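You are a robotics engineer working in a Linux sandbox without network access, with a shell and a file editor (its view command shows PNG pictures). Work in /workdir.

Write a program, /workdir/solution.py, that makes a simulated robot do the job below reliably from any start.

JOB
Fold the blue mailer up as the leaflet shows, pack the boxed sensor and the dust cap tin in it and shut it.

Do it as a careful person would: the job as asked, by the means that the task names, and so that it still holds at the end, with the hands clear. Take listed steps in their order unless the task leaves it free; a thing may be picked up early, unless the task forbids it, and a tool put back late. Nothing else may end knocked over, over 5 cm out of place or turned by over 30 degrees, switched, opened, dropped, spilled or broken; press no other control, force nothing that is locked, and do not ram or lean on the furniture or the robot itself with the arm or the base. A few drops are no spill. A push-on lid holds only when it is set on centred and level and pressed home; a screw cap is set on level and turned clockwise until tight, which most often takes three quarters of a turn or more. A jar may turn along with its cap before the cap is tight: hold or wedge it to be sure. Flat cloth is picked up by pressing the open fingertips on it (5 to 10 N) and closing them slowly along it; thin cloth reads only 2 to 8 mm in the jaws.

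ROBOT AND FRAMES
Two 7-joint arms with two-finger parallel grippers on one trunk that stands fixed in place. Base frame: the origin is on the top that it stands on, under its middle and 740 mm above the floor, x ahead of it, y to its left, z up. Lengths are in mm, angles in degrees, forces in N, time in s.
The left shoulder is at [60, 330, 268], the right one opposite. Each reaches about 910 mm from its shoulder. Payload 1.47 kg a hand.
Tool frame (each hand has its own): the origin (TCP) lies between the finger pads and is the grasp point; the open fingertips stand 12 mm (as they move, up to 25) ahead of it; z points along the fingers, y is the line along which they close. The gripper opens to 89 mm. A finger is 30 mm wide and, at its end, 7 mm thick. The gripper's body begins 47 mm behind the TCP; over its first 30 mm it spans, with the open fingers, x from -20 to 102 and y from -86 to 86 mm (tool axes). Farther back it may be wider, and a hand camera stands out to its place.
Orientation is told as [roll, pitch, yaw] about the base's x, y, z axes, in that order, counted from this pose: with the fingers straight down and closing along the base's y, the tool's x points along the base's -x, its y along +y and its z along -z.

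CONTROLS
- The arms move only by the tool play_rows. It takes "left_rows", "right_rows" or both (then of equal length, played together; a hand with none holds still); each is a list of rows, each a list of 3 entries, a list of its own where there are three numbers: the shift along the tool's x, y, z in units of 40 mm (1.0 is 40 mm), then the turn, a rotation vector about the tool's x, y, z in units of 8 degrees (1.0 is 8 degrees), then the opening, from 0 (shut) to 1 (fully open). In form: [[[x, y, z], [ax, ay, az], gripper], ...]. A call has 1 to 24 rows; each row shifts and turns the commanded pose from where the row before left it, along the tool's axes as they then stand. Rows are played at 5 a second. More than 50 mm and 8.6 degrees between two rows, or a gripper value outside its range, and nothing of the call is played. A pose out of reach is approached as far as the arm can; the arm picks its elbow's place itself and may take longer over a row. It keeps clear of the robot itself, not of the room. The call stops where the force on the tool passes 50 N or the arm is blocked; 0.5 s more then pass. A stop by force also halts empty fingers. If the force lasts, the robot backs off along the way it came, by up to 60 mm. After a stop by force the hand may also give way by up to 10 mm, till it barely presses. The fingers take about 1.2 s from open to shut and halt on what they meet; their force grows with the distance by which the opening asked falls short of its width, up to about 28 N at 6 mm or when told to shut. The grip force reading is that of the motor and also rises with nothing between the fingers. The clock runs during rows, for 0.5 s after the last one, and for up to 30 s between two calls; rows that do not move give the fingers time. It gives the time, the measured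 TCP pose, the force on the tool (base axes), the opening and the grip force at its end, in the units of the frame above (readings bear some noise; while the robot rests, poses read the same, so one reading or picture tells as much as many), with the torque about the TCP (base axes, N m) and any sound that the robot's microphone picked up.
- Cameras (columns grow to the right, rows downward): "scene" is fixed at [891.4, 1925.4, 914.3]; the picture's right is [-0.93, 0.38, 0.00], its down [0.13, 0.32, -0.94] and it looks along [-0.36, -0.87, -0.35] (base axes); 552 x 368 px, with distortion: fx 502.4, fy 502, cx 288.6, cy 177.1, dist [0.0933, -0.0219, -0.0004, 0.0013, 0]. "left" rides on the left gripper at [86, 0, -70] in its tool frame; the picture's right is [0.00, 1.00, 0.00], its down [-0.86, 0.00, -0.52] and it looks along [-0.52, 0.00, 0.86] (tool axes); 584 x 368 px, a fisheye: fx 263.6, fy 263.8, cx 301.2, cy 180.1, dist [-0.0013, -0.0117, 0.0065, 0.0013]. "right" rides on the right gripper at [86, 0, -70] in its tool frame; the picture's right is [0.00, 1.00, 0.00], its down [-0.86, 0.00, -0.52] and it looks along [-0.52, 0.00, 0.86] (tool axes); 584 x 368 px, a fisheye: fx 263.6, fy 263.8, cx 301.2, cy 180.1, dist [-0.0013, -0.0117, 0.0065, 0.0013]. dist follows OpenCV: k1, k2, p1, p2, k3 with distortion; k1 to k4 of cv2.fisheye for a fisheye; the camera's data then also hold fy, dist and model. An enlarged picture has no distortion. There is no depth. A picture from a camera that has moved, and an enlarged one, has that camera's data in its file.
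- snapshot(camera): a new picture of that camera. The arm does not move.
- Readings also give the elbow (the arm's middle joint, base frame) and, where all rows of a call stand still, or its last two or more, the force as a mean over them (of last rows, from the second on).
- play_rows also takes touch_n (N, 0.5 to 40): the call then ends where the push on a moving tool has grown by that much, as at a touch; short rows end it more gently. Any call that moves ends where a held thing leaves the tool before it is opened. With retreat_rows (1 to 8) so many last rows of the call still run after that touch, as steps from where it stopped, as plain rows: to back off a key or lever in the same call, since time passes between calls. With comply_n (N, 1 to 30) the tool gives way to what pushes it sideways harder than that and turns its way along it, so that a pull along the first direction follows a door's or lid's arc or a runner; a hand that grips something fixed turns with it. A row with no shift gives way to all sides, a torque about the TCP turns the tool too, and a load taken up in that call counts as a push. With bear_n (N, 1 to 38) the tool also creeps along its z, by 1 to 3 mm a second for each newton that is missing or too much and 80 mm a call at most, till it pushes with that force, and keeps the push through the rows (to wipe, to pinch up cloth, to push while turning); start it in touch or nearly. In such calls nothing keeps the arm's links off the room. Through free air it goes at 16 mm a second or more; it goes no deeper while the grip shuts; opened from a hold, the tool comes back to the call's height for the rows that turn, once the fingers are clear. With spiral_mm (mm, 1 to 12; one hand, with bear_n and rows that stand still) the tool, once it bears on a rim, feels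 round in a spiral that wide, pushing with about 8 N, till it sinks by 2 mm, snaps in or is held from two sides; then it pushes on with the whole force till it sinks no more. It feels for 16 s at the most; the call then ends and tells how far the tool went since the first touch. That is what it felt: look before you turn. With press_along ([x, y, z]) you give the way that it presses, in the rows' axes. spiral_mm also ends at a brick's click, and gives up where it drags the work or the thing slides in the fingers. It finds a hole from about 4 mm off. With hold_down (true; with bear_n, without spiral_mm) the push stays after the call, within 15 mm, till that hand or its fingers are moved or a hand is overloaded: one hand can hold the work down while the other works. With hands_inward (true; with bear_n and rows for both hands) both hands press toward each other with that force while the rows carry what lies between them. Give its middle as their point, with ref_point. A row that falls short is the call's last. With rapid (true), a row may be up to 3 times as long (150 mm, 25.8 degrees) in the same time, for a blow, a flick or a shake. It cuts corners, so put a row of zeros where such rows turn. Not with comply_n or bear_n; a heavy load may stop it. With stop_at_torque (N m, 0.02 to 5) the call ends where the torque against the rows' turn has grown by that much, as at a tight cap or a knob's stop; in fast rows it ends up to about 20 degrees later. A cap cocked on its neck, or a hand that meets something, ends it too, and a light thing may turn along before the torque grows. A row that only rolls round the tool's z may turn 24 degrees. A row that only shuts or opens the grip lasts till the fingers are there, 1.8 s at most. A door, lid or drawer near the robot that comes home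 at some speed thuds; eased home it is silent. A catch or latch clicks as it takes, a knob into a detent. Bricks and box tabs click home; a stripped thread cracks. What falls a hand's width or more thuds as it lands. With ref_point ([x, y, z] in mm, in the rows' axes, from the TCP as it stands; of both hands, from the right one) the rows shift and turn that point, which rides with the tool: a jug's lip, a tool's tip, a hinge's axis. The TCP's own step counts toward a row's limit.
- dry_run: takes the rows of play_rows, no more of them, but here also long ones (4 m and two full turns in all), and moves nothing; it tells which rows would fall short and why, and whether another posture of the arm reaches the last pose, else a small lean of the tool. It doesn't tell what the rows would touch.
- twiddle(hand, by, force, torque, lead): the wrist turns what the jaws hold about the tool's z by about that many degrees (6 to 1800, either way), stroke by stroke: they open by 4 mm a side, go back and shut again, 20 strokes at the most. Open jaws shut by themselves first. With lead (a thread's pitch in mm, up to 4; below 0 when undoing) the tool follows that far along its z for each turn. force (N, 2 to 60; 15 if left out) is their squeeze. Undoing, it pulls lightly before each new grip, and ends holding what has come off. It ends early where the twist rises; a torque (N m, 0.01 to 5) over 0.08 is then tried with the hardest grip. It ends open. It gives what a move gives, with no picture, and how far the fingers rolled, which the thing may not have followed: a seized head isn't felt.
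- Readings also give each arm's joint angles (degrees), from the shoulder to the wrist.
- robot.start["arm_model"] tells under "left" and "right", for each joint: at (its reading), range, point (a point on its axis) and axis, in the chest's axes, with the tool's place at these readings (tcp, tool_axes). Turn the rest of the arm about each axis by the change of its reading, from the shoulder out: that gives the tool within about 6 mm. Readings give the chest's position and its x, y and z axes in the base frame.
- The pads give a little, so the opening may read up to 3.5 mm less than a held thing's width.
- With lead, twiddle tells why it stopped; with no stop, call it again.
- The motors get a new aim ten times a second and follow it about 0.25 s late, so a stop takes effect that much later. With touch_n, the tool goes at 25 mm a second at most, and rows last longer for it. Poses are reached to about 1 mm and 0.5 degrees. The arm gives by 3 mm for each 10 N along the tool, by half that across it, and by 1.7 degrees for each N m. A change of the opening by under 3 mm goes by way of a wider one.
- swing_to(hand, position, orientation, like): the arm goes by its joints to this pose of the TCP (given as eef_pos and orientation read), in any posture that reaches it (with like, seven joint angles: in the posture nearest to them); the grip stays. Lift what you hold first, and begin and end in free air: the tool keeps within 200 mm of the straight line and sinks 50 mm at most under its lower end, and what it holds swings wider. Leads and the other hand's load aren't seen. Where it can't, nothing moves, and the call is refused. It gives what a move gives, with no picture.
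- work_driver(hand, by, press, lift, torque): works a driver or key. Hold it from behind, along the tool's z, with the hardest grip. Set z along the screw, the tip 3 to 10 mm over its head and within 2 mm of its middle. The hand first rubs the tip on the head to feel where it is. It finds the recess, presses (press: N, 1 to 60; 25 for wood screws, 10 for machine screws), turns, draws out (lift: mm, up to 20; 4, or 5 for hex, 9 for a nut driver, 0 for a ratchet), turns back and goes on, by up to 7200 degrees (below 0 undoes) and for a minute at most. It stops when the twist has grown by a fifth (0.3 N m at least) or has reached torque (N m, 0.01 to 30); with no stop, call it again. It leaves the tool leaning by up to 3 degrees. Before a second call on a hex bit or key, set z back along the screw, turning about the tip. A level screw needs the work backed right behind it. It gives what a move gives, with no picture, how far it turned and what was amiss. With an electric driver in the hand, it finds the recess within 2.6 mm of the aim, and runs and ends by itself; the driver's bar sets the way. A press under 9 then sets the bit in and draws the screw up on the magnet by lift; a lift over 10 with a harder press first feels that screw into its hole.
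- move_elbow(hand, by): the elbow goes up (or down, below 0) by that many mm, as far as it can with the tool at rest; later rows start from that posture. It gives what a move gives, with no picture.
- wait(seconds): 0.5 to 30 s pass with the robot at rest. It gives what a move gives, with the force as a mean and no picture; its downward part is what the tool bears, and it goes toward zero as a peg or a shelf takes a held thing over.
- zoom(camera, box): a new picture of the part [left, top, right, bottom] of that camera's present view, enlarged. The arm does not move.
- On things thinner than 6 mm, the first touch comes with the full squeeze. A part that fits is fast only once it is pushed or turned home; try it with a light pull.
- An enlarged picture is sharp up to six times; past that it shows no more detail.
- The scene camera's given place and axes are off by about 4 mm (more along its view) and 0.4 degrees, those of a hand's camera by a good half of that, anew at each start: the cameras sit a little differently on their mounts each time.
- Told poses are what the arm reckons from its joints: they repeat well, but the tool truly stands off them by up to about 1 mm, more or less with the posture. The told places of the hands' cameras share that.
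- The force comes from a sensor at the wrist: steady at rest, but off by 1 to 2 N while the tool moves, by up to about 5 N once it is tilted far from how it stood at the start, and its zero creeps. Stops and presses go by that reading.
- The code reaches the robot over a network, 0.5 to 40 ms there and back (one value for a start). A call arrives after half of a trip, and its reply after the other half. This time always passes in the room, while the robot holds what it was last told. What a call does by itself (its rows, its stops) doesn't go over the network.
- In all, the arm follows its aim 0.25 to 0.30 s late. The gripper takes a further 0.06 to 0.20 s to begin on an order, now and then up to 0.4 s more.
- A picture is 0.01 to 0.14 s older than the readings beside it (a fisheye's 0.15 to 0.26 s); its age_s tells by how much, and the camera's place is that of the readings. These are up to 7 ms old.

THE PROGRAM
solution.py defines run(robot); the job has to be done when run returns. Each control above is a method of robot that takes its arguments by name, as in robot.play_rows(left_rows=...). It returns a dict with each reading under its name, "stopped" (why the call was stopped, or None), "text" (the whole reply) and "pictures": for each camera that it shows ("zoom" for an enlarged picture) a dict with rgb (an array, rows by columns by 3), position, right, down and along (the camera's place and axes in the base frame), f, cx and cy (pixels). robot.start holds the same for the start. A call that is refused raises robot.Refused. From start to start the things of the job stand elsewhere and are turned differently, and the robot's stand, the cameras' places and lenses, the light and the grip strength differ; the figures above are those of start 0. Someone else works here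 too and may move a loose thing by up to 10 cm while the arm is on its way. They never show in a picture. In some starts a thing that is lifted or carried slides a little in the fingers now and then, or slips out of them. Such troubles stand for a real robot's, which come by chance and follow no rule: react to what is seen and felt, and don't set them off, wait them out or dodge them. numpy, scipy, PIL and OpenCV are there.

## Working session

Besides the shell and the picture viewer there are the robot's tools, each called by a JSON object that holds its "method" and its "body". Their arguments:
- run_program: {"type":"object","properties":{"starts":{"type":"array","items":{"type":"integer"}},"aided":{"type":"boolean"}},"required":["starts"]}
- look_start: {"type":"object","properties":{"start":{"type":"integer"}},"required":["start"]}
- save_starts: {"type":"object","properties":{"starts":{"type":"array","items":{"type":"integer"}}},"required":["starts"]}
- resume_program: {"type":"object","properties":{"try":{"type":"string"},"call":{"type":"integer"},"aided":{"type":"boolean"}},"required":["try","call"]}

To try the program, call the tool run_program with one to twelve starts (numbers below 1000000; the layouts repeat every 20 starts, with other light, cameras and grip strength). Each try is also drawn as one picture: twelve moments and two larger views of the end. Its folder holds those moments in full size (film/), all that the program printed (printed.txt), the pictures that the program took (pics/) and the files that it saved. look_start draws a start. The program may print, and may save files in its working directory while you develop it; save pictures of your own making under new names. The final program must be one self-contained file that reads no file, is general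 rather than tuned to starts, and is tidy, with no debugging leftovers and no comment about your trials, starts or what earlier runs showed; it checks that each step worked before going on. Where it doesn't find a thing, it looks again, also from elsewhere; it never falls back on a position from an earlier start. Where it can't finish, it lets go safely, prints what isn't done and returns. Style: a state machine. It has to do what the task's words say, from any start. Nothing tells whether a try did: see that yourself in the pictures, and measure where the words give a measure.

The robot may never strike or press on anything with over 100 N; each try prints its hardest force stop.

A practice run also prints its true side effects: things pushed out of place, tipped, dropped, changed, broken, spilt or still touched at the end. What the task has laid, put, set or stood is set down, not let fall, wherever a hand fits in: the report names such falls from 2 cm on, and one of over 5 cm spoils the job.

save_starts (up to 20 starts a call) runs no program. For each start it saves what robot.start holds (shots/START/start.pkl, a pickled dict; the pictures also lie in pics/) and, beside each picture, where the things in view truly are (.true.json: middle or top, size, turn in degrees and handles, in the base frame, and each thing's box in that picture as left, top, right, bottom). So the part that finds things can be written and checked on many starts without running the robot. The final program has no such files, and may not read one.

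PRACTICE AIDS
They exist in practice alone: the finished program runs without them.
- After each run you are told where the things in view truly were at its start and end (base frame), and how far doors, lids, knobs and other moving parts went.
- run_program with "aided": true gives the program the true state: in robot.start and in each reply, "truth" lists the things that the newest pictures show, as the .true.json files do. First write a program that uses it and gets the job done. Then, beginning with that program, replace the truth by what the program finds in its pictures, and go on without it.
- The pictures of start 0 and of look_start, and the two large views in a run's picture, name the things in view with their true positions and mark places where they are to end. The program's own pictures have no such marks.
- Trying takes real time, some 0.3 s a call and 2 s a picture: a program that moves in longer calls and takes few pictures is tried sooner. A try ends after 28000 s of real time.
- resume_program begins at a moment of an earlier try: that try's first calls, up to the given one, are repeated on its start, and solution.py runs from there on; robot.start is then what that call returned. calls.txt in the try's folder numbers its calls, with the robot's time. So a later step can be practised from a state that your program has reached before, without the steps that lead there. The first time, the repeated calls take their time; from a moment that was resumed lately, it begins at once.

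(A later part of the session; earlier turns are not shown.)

```bash
cd /workdir; cat src/a_geom.py src/b_arm.py
```

```text
"""Folds the blue mailer as its leaflet shows, packs the sensor and the tin, and shuts it.

Lengths are in mm and angles in degrees. The mailer's own frame has its origin under the middle
of the floor, y toward the lid and z up. A "place" is [x, y, yaw] in the base frame.
"""
import re
from collections import Counter, namedtuple
from contextlib import suppress
from itertools import islice, product
from operator import itemgetter

import cv2
import numpy as np
from scipy.spatial.transform import Rotation


# ---------------------------------------------------------------- geometry

def vec(*values):
    return np.array(values, float)


def unit(v):
    return np.asarray(v, float) / np.linalg.norm(v)


def sin(angle):
    return np.sin(np.radians(angle))


def cos(angle):
    return np.cos(np.radians(angle))


def wrap(angle, period=360):
    return (angle + period / 2) % period - period / 2


def rot_x(angle):
    c, s = cos(angle), sin(angle)
    return np.array([[1, 0, 0], [0, c, -s], [0, s, c]])


def rot_y(angle):
    c, s = cos(angle), sin(angle)
    return np.array([[c, 0, s], [0, 1, 0], [-s, 0, c]])


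def rot_z(angle):
    c, s = cos(angle), sin(angle)
    return np.array([[c, -s, 0], [s, c, 0], [0, 0, 1]])


def turn_matrix(rotvec):
    return Rotation.from_rotvec(rotvec, degrees=True).as_matrix()


def turn_vector(matrix):
    return Rotation.from_matrix(matrix).as_rotvec(degrees=True)


def heading(rot):
    return np.degrees(np.arctan2(rot[1, 0], rot[0, 0]))


def roll_pitch_yaw(rot):
    yaw = heading(rot)
    rest = rot_z(-yaw) @ rot
    return np.r_[np.degrees([np.arctan2(-rest[1, 2], rest[1, 1]), np.arctan2(-rest[2, 0], rest[0, 0])]), yaw]


def distance_to_segment(points, a, b):
    along = b - a
    t = np.clip(((points - a) * along).sum(-1) / ((along * along).sum(-1) + 1e-9), 0, 1)
    return np.linalg.norm(points - a - t[..., None] * along, axis=-1)


def to_base(place, points):
    return np.asarray(points, float) @ rot_z(place[2]).T + vec(place[0], place[1], 0)


def to_local(place, points):
    return (np.asarray(points, float) - vec(place[0], place[1], 0)) @ rot_z(place[2])


first = itemgetter(0)
UP, FRONT, BACK = vec(0, 0, 1), vec(0, -1, 0), vec(0, 1, 0)
TOOL_ZERO = np.diag([-1.0, 1.0, -1.0])
FULL_GAP = 88.8
CAMERA_SEAT = vec(86, 0, -70)

# tip is the point midway between the ends of the fingers, rot the tool's axes, gap the opening.
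Pose = namedtuple("Pose", "tip rot gap")


def finger_length(gap):
    """How far the fingertips stand ahead of the TCP at this opening."""
    return np.sqrt(55.0 ** 2 - (gap / 2 - 9.0) ** 2) - 29.7


def tcp_of(pose):
    return pose.tip - pose.rot[:, 2] * finger_length(pose.gap)


def tool_axes(fingers, camera):
    z = unit(fingers)
    x = unit(camera - z * np.dot(camera, z))
    return np.column_stack([x, np.cross(z, x), z])


def upright(camera):
    return tool_axes(-UP, camera)


def shifted(pose, by):
    return pose._replace(tip=pose.tip + np.asarray(by, float))


def at_height(pose, z):
    return pose._replace(tip=vec(pose.tip[0], pose.tip[1], z))


def opened(pose, gap):
    return pose._replace(gap=gap)


def same_pose(a, b):
    return abs(a.tip - b.tip).max() < 1 and abs(a.rot - b.rot).max() < 0.01 and a.gap == b.gap


def swung(pose, rot, about):
    return Pose(about + rot @ (pose.tip - about), rot @ pose.rot, pose.gap)


def placed(place, path):
    """A path given in a thing's own frame, in the base frame."""
    return [Pose(to_base(place, p.tip), rot_z(place[2]) @ p.rot, p.gap) for p in path]


def subdivided(path, step, turn):
    """The poses after the first one, with others put in so that no step is longer than given."""
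    poses = []
    for a, b in zip(path, path[1:]):
        spin = turn_vector(a.rot.T @ b.rot)
        size = max(np.linalg.norm(b.tip - a.tip) / step, np.linalg.norm(spin) / turn,
                   abs(b.gap - a.gap) / 12)
        count = max(1, int(np.ceil(size - 1e-6)))
        for t in np.arange(1, count) / count:
            poses.append(Pose(a.tip + (b.tip - a.tip) * t, a.rot @ turn_matrix(spin * t),
                              a.gap + (b.gap - a.gap) * t))
        poses.append(b)
    return poses


class Trouble(Exception):
    """A step did not work."""


# ---------------------------------------------------------------- arms

# The trunk's post between the arms, as capsules: two ends and a radius.
POST = [(vec(0, 0, 0), vec(0, 0, 60), 47), (vec(-10, 0, 110), vec(-60, 0, 110), 55),
        (vec(-40, 0, 100), vec(-200, 0, 900), 20)]
WRIST = 247
LINK_RADII = vec(62, 62, 58, 52, 52, 55, 52, 50, 50, 50, 48, 52)
HAND_RADII = np.r_[LINK_RADII[-4:], 24, 22, 20, 20, 14, 14]
LEAFLET = vec(96.5, 210, 265)   # it stands like a tent: half its depth, half its width, its height


def leaflet_room(place, points):
    """How far the points are from the leaflet. Its place is None if it stands out of the way."""
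    if place is None:
        return np.full(points.shape[:-1], np.inf)
    x, y, z = np.moveaxis(abs(to_local(place, points)), -1, 0)
    beyond = np.array([0.94 * (x - LEAFLET[0] * (1 - z / LEAFLET[2])), y - LEAFLET[1], z - LEAFLET[2]])
    return np.linalg.norm(np.maximum(beyond, 0), axis=0) + np.minimum(beyond.max(0), 0)


class Kinematics:
    """One arm's joints. Every method works on a stack of postures."""

    def __init__(self, start, side):
        model = start["arm_model"][side]
        chest, origin = np.array(start["chest axes"]).T, np.array(start["chest position"])
        self.zero, self.limits = np.array(model["at"]), np.array(model["range"])
        self.points = np.array(model["point"]) @ chest.T + origin
        self.axes = np.array([unit(chest @ axis) for axis in model["axis"]])
        self.tcp = chest @ model["tcp"] + origin
        self.rot = chest @ Rotation.from_matrix(np.array(model["tool_axes"]).T).as_matrix()
        self.skews = np.array([np.cross(np.eye(3), axis) for axis in self.axes])
        self.foot = self.points[0] * vec(1, 1, 0)

    def forward(self, q):
        """The TCP, the tool's axes, and each joint's point and axis."""
        angle = (q - self.zero)[:, :, None, None]
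        turns = np.eye(3) + sin(angle) * self.skews + (1 - cos(angle)) * (self.skews @ self.skews)
        rot, shift = np.tile(np.eye(3), (len(q), 1, 1)), np.zeros((len(q), 3))
        points, axes = np.empty((2, len(q), 7, 3))
        for i in range(7):
            points[:, i], axes[:, i] = rot @ self.points[i] + shift, rot @ self.axes[i]
            rot = rot @ turns[:, i]
            shift = points[:, i] - rot @ self.points[i]
        return rot @ self.tcp + shift, rot @ self.rot, points, axes

    def solve(self, pose, q, rounds):
        """The postures at this pose that lie nearest to q, and which of them reach it."""
        goal = tcp_of(pose)
        for _ in range(rounds):
            tcp, rot, points, axes = self.forward(q)
            spin = Rotation.from_matrix(pose.rot @ rot.transpose(0, 2, 1)).as_rotvec()
            error = np.hstack([(goal - tcp) / 300, spin])
            size = np.linalg.norm(error, axis=1)
            if size.max() < 5e-4:
                break
            columns = np.concatenate([np.cross(axes, tcp[:, None] - points) / 300, axes], 2)
            damping = (1e-4 + 0.03 * np.minimum(size, 1))[:, None, None] * np.eye(6)
            push = np.linalg.solve(columns.transpose(0, 2, 1) @ columns + damping, error[..., None])
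            step = np.degrees(columns @ push)[..., 0]
            step *= np.minimum(1, 30 / (abs(step).max(1, keepdims=True) + 1e-9))
            q = np.clip(q + step, *self.limits.T)
        return q, size < 5e-3

    def links(self, q):
        """The middles of balls with LINK_RADII that fill the arm, from its foot to the gripper."""
        tcp, rot, p, _ = self.forward(q)
        chain = [self.foot + UP * z + 0 * tcp for z in (50, 160, 268)]
        chain += [(p[:, 1] + p[:, 3]) / 2, p[:, 2], p[:, 3], (p[:, 3] + p[:, 4]) / 2, p[:, 4]]
        return np.stack(chain + [tcp - rot[:, :, 2] * d for d in (WRIST, 195, 145, 90)], 1)

    def room(self, q):
        """The least margin to the joints' ends, the robot itself, the table and things behind."""
        joints = np.minimum(q - self.limits[:, 0], self.limits[:, 1] - q) * vec(1, 1, 1, 2, 1, 1, 1)
        balls = self.links(q)
        outer = balls[:, 7:]
        column = distance_to_segment(outer, self.foot, self.foot + UP * 288) - 95
        upper_arm = distance_to_segment(outer, balls[:, 2:3], balls[:, 4:5]) - 95
        post = [distance_to_segment(balls[:, 5:9], a, b) - r - 45 for a, b, r in POST]
        table = balls[:, 5:9, 2] - vec(70, 55, 45, 45)
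        behind = np.maximum(balls[:, 4:7, 2] - 310, balls[:, 4:7, 0] + 80)
        return np.hstack([joints, column, upper_arm, table, behind] + post).min(1)


def hand_balls(pose):
    """The middles of balls with HAND_RADII that fill the wrist, camera, knuckles and fingers."""
    knuckle, pad, end = 33 + 0.38 * pose.gap, pose.gap / 2 + 3, finger_length(pose.gap) - 14
    local = [(0, 0, -d) for d in (WRIST, 195, 145, 90)]
    local += [(93, 0, -82), (-32, 0, -127), (0, knuckle, -52), (0, -knuckle, -52), (0, pad, end), (0, -pad, end)]
    return tcp_of(pose) + np.array(local) @ pose.rot.T


def gap_between(balls, radii, others, other_radii):
    distance = np.linalg.norm(balls[..., :, None, :] - others, axis=-1)
    return (distance - radii[:, None] - other_radii).min((-1, -2))


def hands_gap(poses, other_poses):
    """The least room between a hand in any of the poses and one in any of the others."""
    balls = np.array([hand_balls(pose) for pose in poses])
    return min(gap_between(balls, HAND_RADII, hand_balls(pose), HAND_RADII).min() for pose in other_poses)


Plan = namedtuple("Plan", "score postures")


class Hand:
    """Moves one gripper along paths of poses, and plans postures that reach them."""

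    def __init__(self, session, side):
        self.session, self.side = session, side
        self.sign = 1 if side == "left" else -1
        self.arm = Kinematics(session.reading, side)
        self.other = self.leaflet = None
        self.gap = min(FULL_GAP, float(self.read("finger_gap")))
        self.mount_error = np.zeros(6)
        self.take_readings()

    def read(self, name):
        return np.array(self.session.reading[f"{self.side}_{name}"], float)

    @property
    def measured(self):
        rot = Rotation.from_euler("xyz", self.read("orientation"), degrees=True).as_matrix() @ TOOL_ZERO
        gap = min(FULL_GAP, float(self.read("finger_gap")))
        return Pose(self.read("eef_pos") + rot[:, 2] * finger_length(gap), rot, gap)

    @property
    def pose(self):
        """The pose that the hand was last told."""
        return Pose(self.tcp + self.rot[:, 2] * finger_length(self.gap), self.rot, self.gap)

    @property
    def posture(self):
        return self.read("joint angles")[None]

    def take_readings(self):
        """Takes the measured pose for the commanded one; true while nothing pushes the hand."""
        self.tcp, self.rot = self.read("eef_pos"), self.measured.rot

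    def play(self, rows, **options):
        reply = self.session.call("play_rows", **{f"{self.side}_rows": rows}, **options)
        if reply["stopped"] or "bear_n" in options or "out of reach" in reply["text"]:
            self.take_readings()
        return reply

    def row_to(self, pose, last_gap):
        # A very small change of the opening goes by way of a wider one, so it is put off.
        if pose.gap == last_gap or min(abs(pose.gap - self.gap), abs(pose.gap - last_gap)) >= 4:
            self.gap = pose.gap
        tcp = tcp_of(opened(pose, self.gap))
        row = [(self.rot.T @ (tcp - self.tcp) / 40).tolist(),
               (turn_vector(self.rot.T @ pose.rot) / 8).tolist(), float(self.gap / FULL_GAP)]
        self.tcp, self.rot = tcp, pose.rot
        return row

    def move(self, path, step=35, turn=7, rest=0, **options):
        """Goes along the path, then rests for some rows. True if it ended at a touch."""
        path = list(path)
        while len(path) > 1 and same_pose(path[0], self.pose):
            path.pop(0)
        poses = subdivided([self.pose] + path, step, turn) + path[-1:] * rest
        for _ in range(len(poses) // 24 + 7):
            poses[:1] = subdivided([self.pose, poses[0]], step + 1, turn + 0.1)
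            why = self.play([self.row_to(pose, path[-1].gap) for pose in poses[:24]], **options)["stopped"]
            if why and "held thing left" not in why:
                if "touch_n" in options:
                    return True
                raise Trouble(f"the {self.side} hand was stopped: {why}")
            row = re.search(r"row (\d+)", why or "row 25")
            del poses[:int(row.group(1)) - 1 if row else 0]
            if not poses:
                return False
        raise Trouble(f"the {self.side} hand keeps being stopped")

    def grip(self, gap, rest=2):
        self.move([opened(self.pose, gap)], rest=rest)

    def press_down(self, force, rows=7, **options):
        still = [[0, 0, 0], [0, 0, 0], float(self.gap / FULL_GAP)]
        self.play([still] * rows, bear_n=force, press_along=(self.rot.T @ -UP).tolist(), **options)

    def bear(self, force, sideways=None):
        """Sinks from just above its work until it pushes down with the force, and stays like that.

        If a sideways push is given, that is then set too.
        """
        idle = self.read("force")
        for _ in range(9):
            felt = self.read("force") - idle
            missing = -UP * (force - felt[2])
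            if sideways is not None and felt[2] > 0.7 * force:
                missing[:2] = (sideways + felt)[:2]
            if missing[2] > -2 and np.hypot(*missing[:2]) < 2.5:
                return
            self.move([shifted(self.pose, missing / vec(5, 5, 4))], step=3, rest=2)
        if felt[2] < 0.7 * force:
            raise Trouble(f"the {self.side} hand finds nothing to bear on")

    def plan(self, path, beside=None):
        """The best way to follow the path, with the other arm in the postures `beside` if given."""
        wrist = tcp_of(path[0]) - path[0].rot[:, 2] * WRIST - self.arm.foot
        heading = np.degrees(np.arctan2(wrist[1], wrist[0])) * self.arm.axes[0, 2]
        seeds = [(heading - 0.7 * elbow, -20, elbow, 140, 0, 60, roll)
                 for elbow in (-60, -30, 0, 30, 60) for roll in (-120, 0, 120)]
        q, reached = self.arm.solve(path[0], np.array(seeds, float), 30)
        return self.follow(path, q[reached], beside)

    def follow(self, path, q, beside):
        """Follows the path from each of the postures q, and gives the one with the most room."""
        steps = path[:1] + subdivided([opened(pose, 40) for pose in path], 70, 14)
        score = np.full(len(q), min(25, *map(self.hand_room, path + steps)), float)
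        trail = np.empty((len(q), 0, 7))
        others = None if beside is None else self.other.arm.links(beside).reshape(-1, 3)
        for pose in steps:
            if not len(q):
                break
            after, reached = self.arm.solve(pose, q, 10)
            balls, radii = self.arm.links(after)[:, :-2], LINK_RADII[:-2]
            score = np.minimum(score, self.arm.room(after))
            score = np.minimum(score, (leaflet_room(self.leaflet, balls) - radii).min(1) - 15)
            if others is not None:
                score = np.minimum(score, gap_between(balls, radii, others, np.tile(LINK_RADII, len(beside))) - 25)
            keep = reached & (abs(after - q).max(1) < 50) & (score > -10)
            trail = np.concatenate([trail, after[:, None]], 1)[keep]
            q, score = after[keep], score[keep]
        if not len(q):
            return Plan(-99, None)
        score -= 0.05 * abs(trail[:, 0, 2]) + 0.4 * np.maximum(abs(trail[..., 2:5:2]).max(1) - (60, 90), 0).sum(1)
        best = np.argmax(score - 0.01 * abs(trail[:, 0] - self.posture).max(1))
        return Plan(score[best], trail[best])

    def hand_room(self, pose):
        """The hand's margin to the post, the arms' columns, the other shoulder and the leaflet."""
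        columns = [(hand.arm.foot, hand.arm.foot + UP * 288, 60) for hand in (self, self.other)]
        balls = hand_balls(pose)
        shoulder = np.linalg.norm(balls[:5] - self.other.arm.foot - UP * 268, axis=1) - vec(198, 198, 198, 198, 160)
        trunk = min((distance_to_segment(balls[3:], a, b) - r - HAND_RADII[3:]).min() for a, b, r in POST + columns)
        return min(shoulder.min() / 2, trunk + 8, (leaflet_room(self.leaflet, balls) - HAND_RADII).min() - 10)

    def swing(self, pose, posture):
        """Goes by the joints. False if the robot finds no way."""
        try:
            reply = self.session.call("swing_to", hand=self.side, like=posture.tolist(),
                                      position=tcp_of(opened(pose, self.gap)).tolist(),
                                      orientation=roll_pitch_yaw(pose.rot @ TOOL_ZERO).tolist())
        except self.session.robot.Refused:
            return False
        self.take_readings()
        if reply["stopped"]:
            raise Trouble(f"the {self.side} hand was stopped: {reply['stopped']}")
        return True

    def travel(self, path, height):
        """Goes over `height` to the start of the path, in a posture that reaches all of it."""
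        above = opened(at_height(path[0], max(height, path[0].tip[2])), self.gap)
        work, beside = [above] + list(path), self.other.posture
        plan = self.plan(work, beside)
        if plan.postures is None:
            raise Trouble(f"the {self.side} hand cannot reach its work")
        self.take_readings()
        if self.pose.tip[2] < height - 5:
            self.move([at_height(self.pose, height)], step=48)
        enough = min(plan.score, 18) - 3
        straight = [self.pose] + subdivided([self.pose, above], 50, 20)
        if (self.follow([self.pose] + work, self.posture, beside).score < enough
                or min(map(self.hand_room, straight)) < 15
                or hands_gap(straight, [self.other.pose]) < 10):
            if not self.swing(above, plan.postures[0]):
                self.move(self.joint_way(above, plan.postures[0]), step=48, turn=8.4)
                if self.follow(work, self.posture, beside).score < enough:
                    self.swing(above, plan.postures[0])
        self.move([above, path[0]], step=48, turn=8.4)
        if np.linalg.norm(self.measured.tip - path[0].tip) > 15:
            raise Trouble(f"the {self.side} hand did not get to its work")

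    def joint_way(self, goal, posture):
        """Poses that lead to the goal as the joints would, but without sinking on the way."""
        change = posture - self.posture
        share = np.linspace(0, 1, int(abs(change).max() / 20) + 3)[1:-1]
        tcps, rots, _, _ = self.arm.forward(self.posture + change * share[:, None])
        tips = tcps + rots[:, :, 2] * finger_length(self.gap)
        tips[:, 2] = np.maximum(tips[:, 2], np.interp(share, [0, 1], [self.pose.tip[2], goal.tip[2]]))
        return [Pose(tip, rot, self.gap) for tip, rot in zip(tips, rots)] + [goal]


class Session:
    """The robot, its newest readings and the clicks that it has heard."""

    def __init__(self, robot):
        self.robot, self.reading, self.clicks = robot, robot.start, 0

    def call(self, control, **arguments):
        reply = getattr(self.robot, control)(**arguments)
        if "left_eef_pos" in reply:
            self.reading = reply
        heard = re.search(r"heard:(.*)", reply.get("text", ""))
        self.clicks += heard.group(1).count("click") if heard else 0
        return reply

    def wait(self, seconds):
        self.call("wait", seconds=seconds)
```

```bash
cd /workdir; cat src/c_vision.py
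```

```text
# ---------------------------------------------------------------- the things

CARD = 3.0
WALL = 60.7          # height of the front and back walls
HALF_DEPTH = 53.6    # from the middle of the floor to their creases
HALF_WIDTH = 88.3    # from the middle of the floor to the side walls' creases
LID_DEPTH = 103.7

# A panel hangs on its parent by a crease through `point` and folds up about `axis`.
# The floor hangs on the table in this sense: the weight of a half raised lid can tip it up.
Panel = namedtuple("Panel", "parent point axis outline")


def cutting_pattern():
    """The blank's panels by name; a name that ends in + or - lies on that side of x."""
    def both_sides(half):
        return half + [(-x, y) for x, y in reversed(half)]

    def mirrored(outline, sx, sy=1):
        return [(sx * x, sy * y) for x, y in outline]

    def strip(x0, y0, x1, y1):
        return [(x0, -y0), (x1, -y1), (x1, y1), (x0, y0)]

    rim = HALF_DEPTH + WALL
    ridge = rim + LID_DEPTH
    notch = [(11 * cos(a), 10 * sin(a) - rim) for a in (0, 35, 70)]
    corner = [(49.7 + 22 * cos(a), 249.2 + 22 * sin(a)) for a in (0, 22, 45, 68, 90)]
    ear = [(85, 56.5), (130, 56.5), (133.6, 60), (133.6, 96.2), (109, 110.6), (85, 112)]
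    wing = [(77, 116), (95, 121.5), (110.6, 136.4), (123, 152.6), (128, 160), (128, 192), (77, 210)]
    panels = {
        "floor": Panel("table", HALF_DEPTH, "-x", strip(-HALF_WIDTH, HALF_DEPTH, HALF_WIDTH, HALF_DEPTH)),
        "front": Panel("floor", -HALF_DEPTH, "-x", both_sides([(85, -HALF_DEPTH), (85, -rim)] + notch)),
        "back": Panel("floor", HALF_DEPTH, "+x", both_sides([(85, HALF_DEPTH), (85, rim)])),
        "lid": Panel("back", rim, "+x", both_sides([(76, rim), (76, ridge)])),
        "tuck": Panel("lid", ridge, "+x", both_sides([(71.7, ridge)] + corner))}
    for s, sign, axis in ((1, "+", "-y"), (-1, "-", "+y")):
        for name, parent, x, outline in (
                ("front ear", "front", 85, mirrored(ear, 1, -1)),
                ("back ear", "back", 85, ear),
                ("outer", "floor", HALF_WIDTH, strip(HALF_WIDTH, 54.8, 149.4, 54.8)),
                ("top", "outer" + sign, 149.4, strip(149.4, 50.5, 156.2, 50.5)),
                ("inner", "top" + sign, 156.2, strip(156.2, 50.5, 214.6, 47.5)),
                ("wing", "lid", 77, wing)):
            panels[name + sign] = Panel(parent, s * x, axis, mirrored(outline, s))
    return panels


PANELS = cutting_pattern()
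CREASES = list(PANELS)


def outline_samples():
    """Points along all outlines, with their directions and the numbers of their panels."""
    points, directions, owners = [], [], []
    for number, panel in enumerate(PANELS.values()):
        corners = np.array([(x, y, CARD / 2) for x, y in panel.outline])
        if np.cross(corners, np.roll(corners, -1, 0))[:, 2].sum() < 0:
            corners = corners[::-1]
        for a, b in zip(corners, np.roll(corners, -1, 0)):
            count = int(np.linalg.norm(b - a) / 7) + 1
            points += [a + (b - a) * t for t in np.r_[0, (np.arange(count) + 0.5) / count]]
            directions += [0 * a] + [unit(b - a)] * count
            owners += [number] * (count + 1)
    return np.array(points), np.array(directions), np.array(owners)


OUTLINE, OUTLINE_WAY, OUTLINE_PANEL = outline_samples()


def panel_frames(shape):
    """Each panel's turn and shift; shape is the mailer's place followed by its crease angles."""
    frames = {"table": (rot_z(shape[2]), vec(shape[0], shape[1], 0))}
    for name, angle in zip(CREASES, shape[3:]):
        parent, point, axis, _ = PANELS[name]
        angle = angle if axis[0] == "+" else -angle
        fold, hinge = ((rot_x(angle), vec(0, point, CARD / 2)) if axis[1] == "x"
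                       else (rot_y(angle), vec(point, 0, CARD / 2)))
        rot, shift = frames[parent]
        frames[name] = rot @ fold, shift + rot @ (hinge - fold @ hinge)
    return [np.array(part) for part in zip(*map(frames.get, PANELS))]


def on_panels(shape, points, owners):
    rots, shifts = panel_frames(shape)
    return np.einsum("nij,nj->ni", rots[owners], points) + shifts[owners]


class Mailer:
    """What is known of the mailer: its place and crease angles, and how unsure each angle is."""

    def __init__(self, place):
        self.shape = np.r_[place, np.zeros(len(CREASES))]
        self.slack = np.zeros(len(CREASES))

    @property
    def place(self):
        return self.shape[:3].copy()

    def __getitem__(self, crease):
        return self.shape[3 + CREASES.index(crease)]

    def expect(self, crease, angle, slack):
        self.shape[3 + CREASES.index(crease)], self.slack[CREASES.index(crease)] = angle, slack

    def expect_all(self, guess):
        for crease, (angle, slack) in guess.items():
            self.expect(crease, angle, slack)

    def outline(self):
        return on_panels(self.shape, OUTLINE, OUTLINE_PANEL)

    def path(self, poses):
        return placed(self.place, poses)


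Item = namedtuple("Item", "name width height outline")
SENSOR = Item("boxed sensor", 52, 20, [(-40, -26), (40, -26), (40, 26), (-40, 26)])
TIN = Item("dust cap tin", 50, 17, [(25 * cos(a), 25 * sin(a)) for a in range(0, 360, 15)])
SENSOR_BAND = [(-40, 11), (40, 11), (40, 26), (-40, 26)]
SENSOR_LABEL = [(-40, -26), (40, -26), (40, 11), (-40, 11)]


# ---------------------------------------------------------------- seeing

def ramp(value, zero, one):
    return np.clip((value - zero) / (one - zero), 0, 1)


class View:
    """A hand camera's picture, as maps of how much each pixel looks like each material."""

    def __init__(self, hand, picture):
        self.hand, self.picture, self.tool = hand, picture, hand.measured.rot
        self.axes = np.column_stack([picture[key] for key in ("right", "down", "along")])
        red, green, blue = cv2.split(cv2.GaussianBlur(picture["rgb"].astype("f"), (0, 0), 0.7) + 6)
        g, b = green / red, blue / red
        lit = ramp(red, 50, 70)
        card = ramp(b, 1.3, 1.6) * ramp(g, 1.12, 1.27)
        warm = ramp(b, 0.8, 0.68) * lit
        tin = ramp(g, 0.64, 0.5) * lit
        band = ramp(g, 0.7, 0.6) * ramp(blue / green, 0.8, 0.68) * lit
        white = ramp(b, 0.62, 0.82) * ramp(b, 1.5, 1.2) * lit
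        self.blueness = blue - red
        self.maps = {"card": card - warm, "tin": tin, "band": band, "white": white,
                     "carton": np.minimum(white + band, 1),
                     "yellow": (warm > 0.5) * (green - blue) / np.maximum(red - blue, 1)}

    def eye(self):
        return self.picture["position"] + self.tool @ self.hand.mount_error[:3]

    def project(self, points):
        """Pixel places of base-frame points."""
        axes = turn_matrix(self.tool @ self.hand.mount_error[3:]) @ self.axes
        x, y, z = np.moveaxis((points - self.eye()) @ axes, -1, 0)
        radius = np.hypot(x, y) + 1e-9
        angle = np.minimum(np.arctan2(radius, z), 1.5)
        scale = angle * np.polyval([*self.picture["dist"][::-1], 1], angle ** 2) / radius
        return np.stack([self.picture["f"] * x * scale + self.picture["cx"],
                         self.picture["fy"] * y * scale + self.picture["cy"]], -1)

    def cover(self, polygons):
        mask = np.zeros(self.blueness.shape, np.uint8)
        for polygon in polygons:
            cv2.fillPoly(mask, [np.round(polygon * 16).astype(np.int32)], 1, shift=4)
        return mask

    def total(self, material, mask):
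        return cv2.mean(self.maps[material], mask)[0] * cv2.countNonZero(mask)

    def silhouette(self, shape):
        faces = [self.project(on_panels(shape, OUTLINE + UP * z, OUTLINE_PANEL))
                 for z in (-CARD / 2, CARD / 2)]
        return self.cover(face[OUTLINE_PANEL == n] for face in faces for n in range(len(PANELS)))


def read_pixels(image, pixels):
    return cv2.remap(image, pixels.astype("f"), None, cv2.INTER_LINEAR)


class TableMap:
    """A grid over the table, on which the views are laid and shapes are sought."""

    CELL, CORNER, SIZE = 4.0, vec(-200, -660), (220, 350)

    def __init__(self, views):
        self.views = views
        self.cells = np.stack(np.meshgrid(*map(np.arange, self.SIZE)), -1) * self.CELL + self.CORNER

    def layers(self, material, z):
        points = np.dstack([self.cells, np.full(self.cells.shape[:2], z)])
        return np.array([read_pixels(v.maps[material], v.project(points)) for v in self.views])

    def bare(self):
        """The cells where some view shows the table's wood, which is yellower than the floor's."""
        near = (abs(self.cells - vec(200, 0)) < vec(100, 400)).all(-1)
        bare = np.zeros(near.shape, bool)
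        for layer in self.layers("yellow", 0):
            wood = layer[near & (layer > 0.2)]
            if len(wood) > 100:
                bare |= cv2.medianBlur(layer, 5) > np.median(wood) - 0.08
        return bare

    def overlap(self, layer, outlines, yaw):
        """For a shape laid with its origin on each cell, the mean of the layer under it."""
        corners = [np.array(o) @ rot_z(yaw)[:2, :2].T / self.CELL for o in outlines]
        reach = int(max(abs(c).max() for c in corners)) + 1
        stencil = np.zeros((2 * reach + 1,) * 2, "f")
        for c in corners:
            cv2.fillPoly(stencil, [np.round((c + reach) * 16).astype(np.int32)], 1, shift=4)
        return cv2.filter2D(layer, -1, stencil / stencil.sum(), borderType=cv2.BORDER_CONSTANT)

    def peak(self, score_at, yaws):
        scores = np.array([score_at(yaw) for yaw in yaws])
        k, row, column = np.unravel_index(scores.argmax(), scores.shape)
        return np.r_[self.cells[row, column], yaws[k]], scores.max()

    def seek_blank(self):
        card = self.layers("card", CARD).mean(0)
        outlines = [panel.outline for panel in PANELS.values()]
        return self.peak(lambda yaw: self.overlap(card, outlines, yaw), range(0, 360, 6))

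    def seek_item(self, item):
        if item is TIN:
            red = self.layers("tin", TIN.height).max(0)
            around = np.array(TIN.outline) * 2.2
            return self.peak(lambda yaw: self.overlap(red, [TIN.outline], yaw)
                             - 0.5 * self.overlap(red, [around], yaw), [0])
        pairs = list(zip(self.layers("band", SENSOR.height), self.layers("white", SENSOR.height)))
        return self.peak(lambda yaw: np.max([np.sqrt(abs(self.overlap(band, [SENSOR_BAND], yaw)
                                                         * self.overlap(white, [SENSOR_LABEL], yaw)))
                                             for band, white in pairs], 0), range(0, 360, 10))


def climb(score, start, steps, halvings):
    """Pattern search for the greatest score."""
    point, best = np.array(start, float), score(start)
    for scale in 0.5 ** np.arange(halvings + 1):
        for _ in range(6):
            before = best
            for step in np.diag(steps * scale)[steps > 0]:
                for trial in (point + step, point - step):
                    value = score(trial)
                    if value > best:
                        point, best = trial, value
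                        break
            if best == before:
                break
    return point, best


def fit_item(view, item, guess, foot=0.0):
    """The item's place, and the share of its outline that has its colour."""
    def solid(place, outline, heights):
        points = to_base(place, [(x, y, foot + z) for x, y in outline for z in heights])
        return view.cover([cv2.convexHull(view.project(points).astype("f"))[:, 0]])

    def parts(place):
        body = solid(place, item.outline, (0, item.height))
        if item is TIN:
            return [("tin", body)]
        return [("carton", body), ("band", solid(place, SENSOR_BAND, (item.height,)))]

    def score(place):
        return sum(view.total(kind, mask) - 0.45 * cv2.countNonZero(mask) for kind, mask in parts(place))

    place, _ = climb(score, guess, vec(6, 6, 0 if item is TIN else 8), 4)
    return place, min(cv2.mean(view.maps[kind], mask)[0] for kind, mask in parts(place))


def silhouette_edges(view, shape, reach):
    """Outline points on the silhouette, and where the picture has the card's edge near them."""
    rots = panel_frames(shape)[0][OUTLINE_PANEL]
    sight = np.einsum("nji,nj->ni", rots, view.eye() - on_panels(shape, OUTLINE, OUTLINE_PANEL))
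    cut_seen = np.sign((np.cross(OUTLINE_WAY, UP) * sight).sum(1))
    local = OUTLINE - UP * (cut_seen * np.sign(sight[:, 2]) * CARD / 2)[:, None]
    pixels = view.project(on_panels(shape, local, OUTLINE_PANEL))
    way = view.project(on_panels(shape, local + OUTLINE_WAY, OUTLINE_PANEL)) - pixels
    normals = way[:, ::-1] * vec(1, -1) / (np.linalg.norm(way, axis=1, keepdims=True) + 1e-9)

    def across(image, offsets):
        return read_pixels(image, pixels[:, None] + normals[:, None] * offsets[:, None])

    covered = across(view.silhouette(shape).astype("f"), vec(-4, -2, 2.5, 5))
    outward = covered[:, :2].mean(1) - covered[:, 2:].mean(1)
    normals *= np.sign(outward)[:, None]
    offsets = np.arange(-reach - 3, reach + 3.1, 0.5)
    blueness, card = across(view.blueness, offsets), across(view.maps["card"], offsets)
    fall = blueness[:, :-4] - blueness[:, 4:]
    valid = (card[:, :-12] > 0.6) & (card[:, 12:] < -0.4)
    best = np.argmax(fall[:, 4:-4] * valid * (1 - 0.3 * abs(offsets[6:-6]) / reach), 1)
    window = best[:, None] + np.arange(9)
    weights = np.maximum(np.take_along_axis(fall, window, 1), 0) ** 2 + 1e-6
    found = (weights * offsets[2:-2][window]).sum(1) / weights.sum(1)
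    in_sight = (abs(outward) > 0.8) & ((abs(card) > 0.4).mean(1) > 0.7)
    keep = in_sight & valid.any(1)
    edges = pixels + normals * found[:, None]
    return local[keep], OUTLINE_PANEL[keep], edges[keep], normals[keep], in_sight.sum()


Fit = namedtuple("Fit", "shape doubt agreement overlap")


def fit_mailer(views, shape, spread, hands=()):
    """Fits the shape to the views' edges, and with it the camera mounts of the given hands.

    spread is how unsure each entry of the shape was. The result tells how unsure they are now,
    which share of the silhouette in sight lies on an edge, and how much card it covers.
    """
    prior = np.r_[shape, np.zeros(6 * len(hands))]
    spread = np.r_[spread, [2.3, 2.3, 2.3, 0.25, 0.25, 0.25] * len(hands)]
    free, count = np.flatnonzero(spread), len(shape)

    def overlap(trial):
        unlikely = ((trial - shape)[spread[:count] > 0] / spread[:count][spread[:count] > 0]) ** 2
        return sum(v.total("card", v.silhouette(trial)) for v in views) - 10 * unlikely.sum()

    def misses(values):
        for i, hand in enumerate(hands):
            hand.mount_error = values[count + 6 * i:count + 6 * i + 6]
        return np.concatenate([((view.project(on_panels(values[:count], local, owners)) - edges)
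                                * normals).sum(1)
                               for view, (local, owners, edges, normals, _) in zip(views, matches)])

    values = prior.copy()
    values[:3], _ = climb(lambda place: overlap(np.r_[place, shape[3:]]), shape[:3], spread[:3], 2)
    values[:count], _ = climb(overlap, values[:count], np.minimum(spread[:count], 6), 1)
    for reach in (8, 6, 4, 3, 3, 2):
        matches = [silhouette_edges(view, values[:count], reach) for view in views]
        for _ in range(2):
            nudged = np.array([misses(values + 0.01 * step) for step in np.eye(len(values))[free]])
            miss = misses(values)
            slope = (nudged - miss) / 0.01
            weights = 0.5 / (1 + (miss / (0.3 * reach)) ** 2) ** 2
            covariance = np.linalg.inv((slope * weights) @ slope.T + np.diag(spread[free] ** -2))
            values[free] -= covariance @ (slope @ (weights * miss)
                                          + (values - prior)[free] / spread[free] ** 2)
    doubt = np.zeros(len(values))
    doubt[free] = np.sqrt(np.diag(covariance))
    in_sight = sum(match[-1] for match in matches)
    return Fit(values[:count], doubt[:count], (abs(misses(values)) < 1.3).sum() / (in_sight + 5),
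               sum(view.total("card", view.silhouette(values[:count])) for view in views))
```

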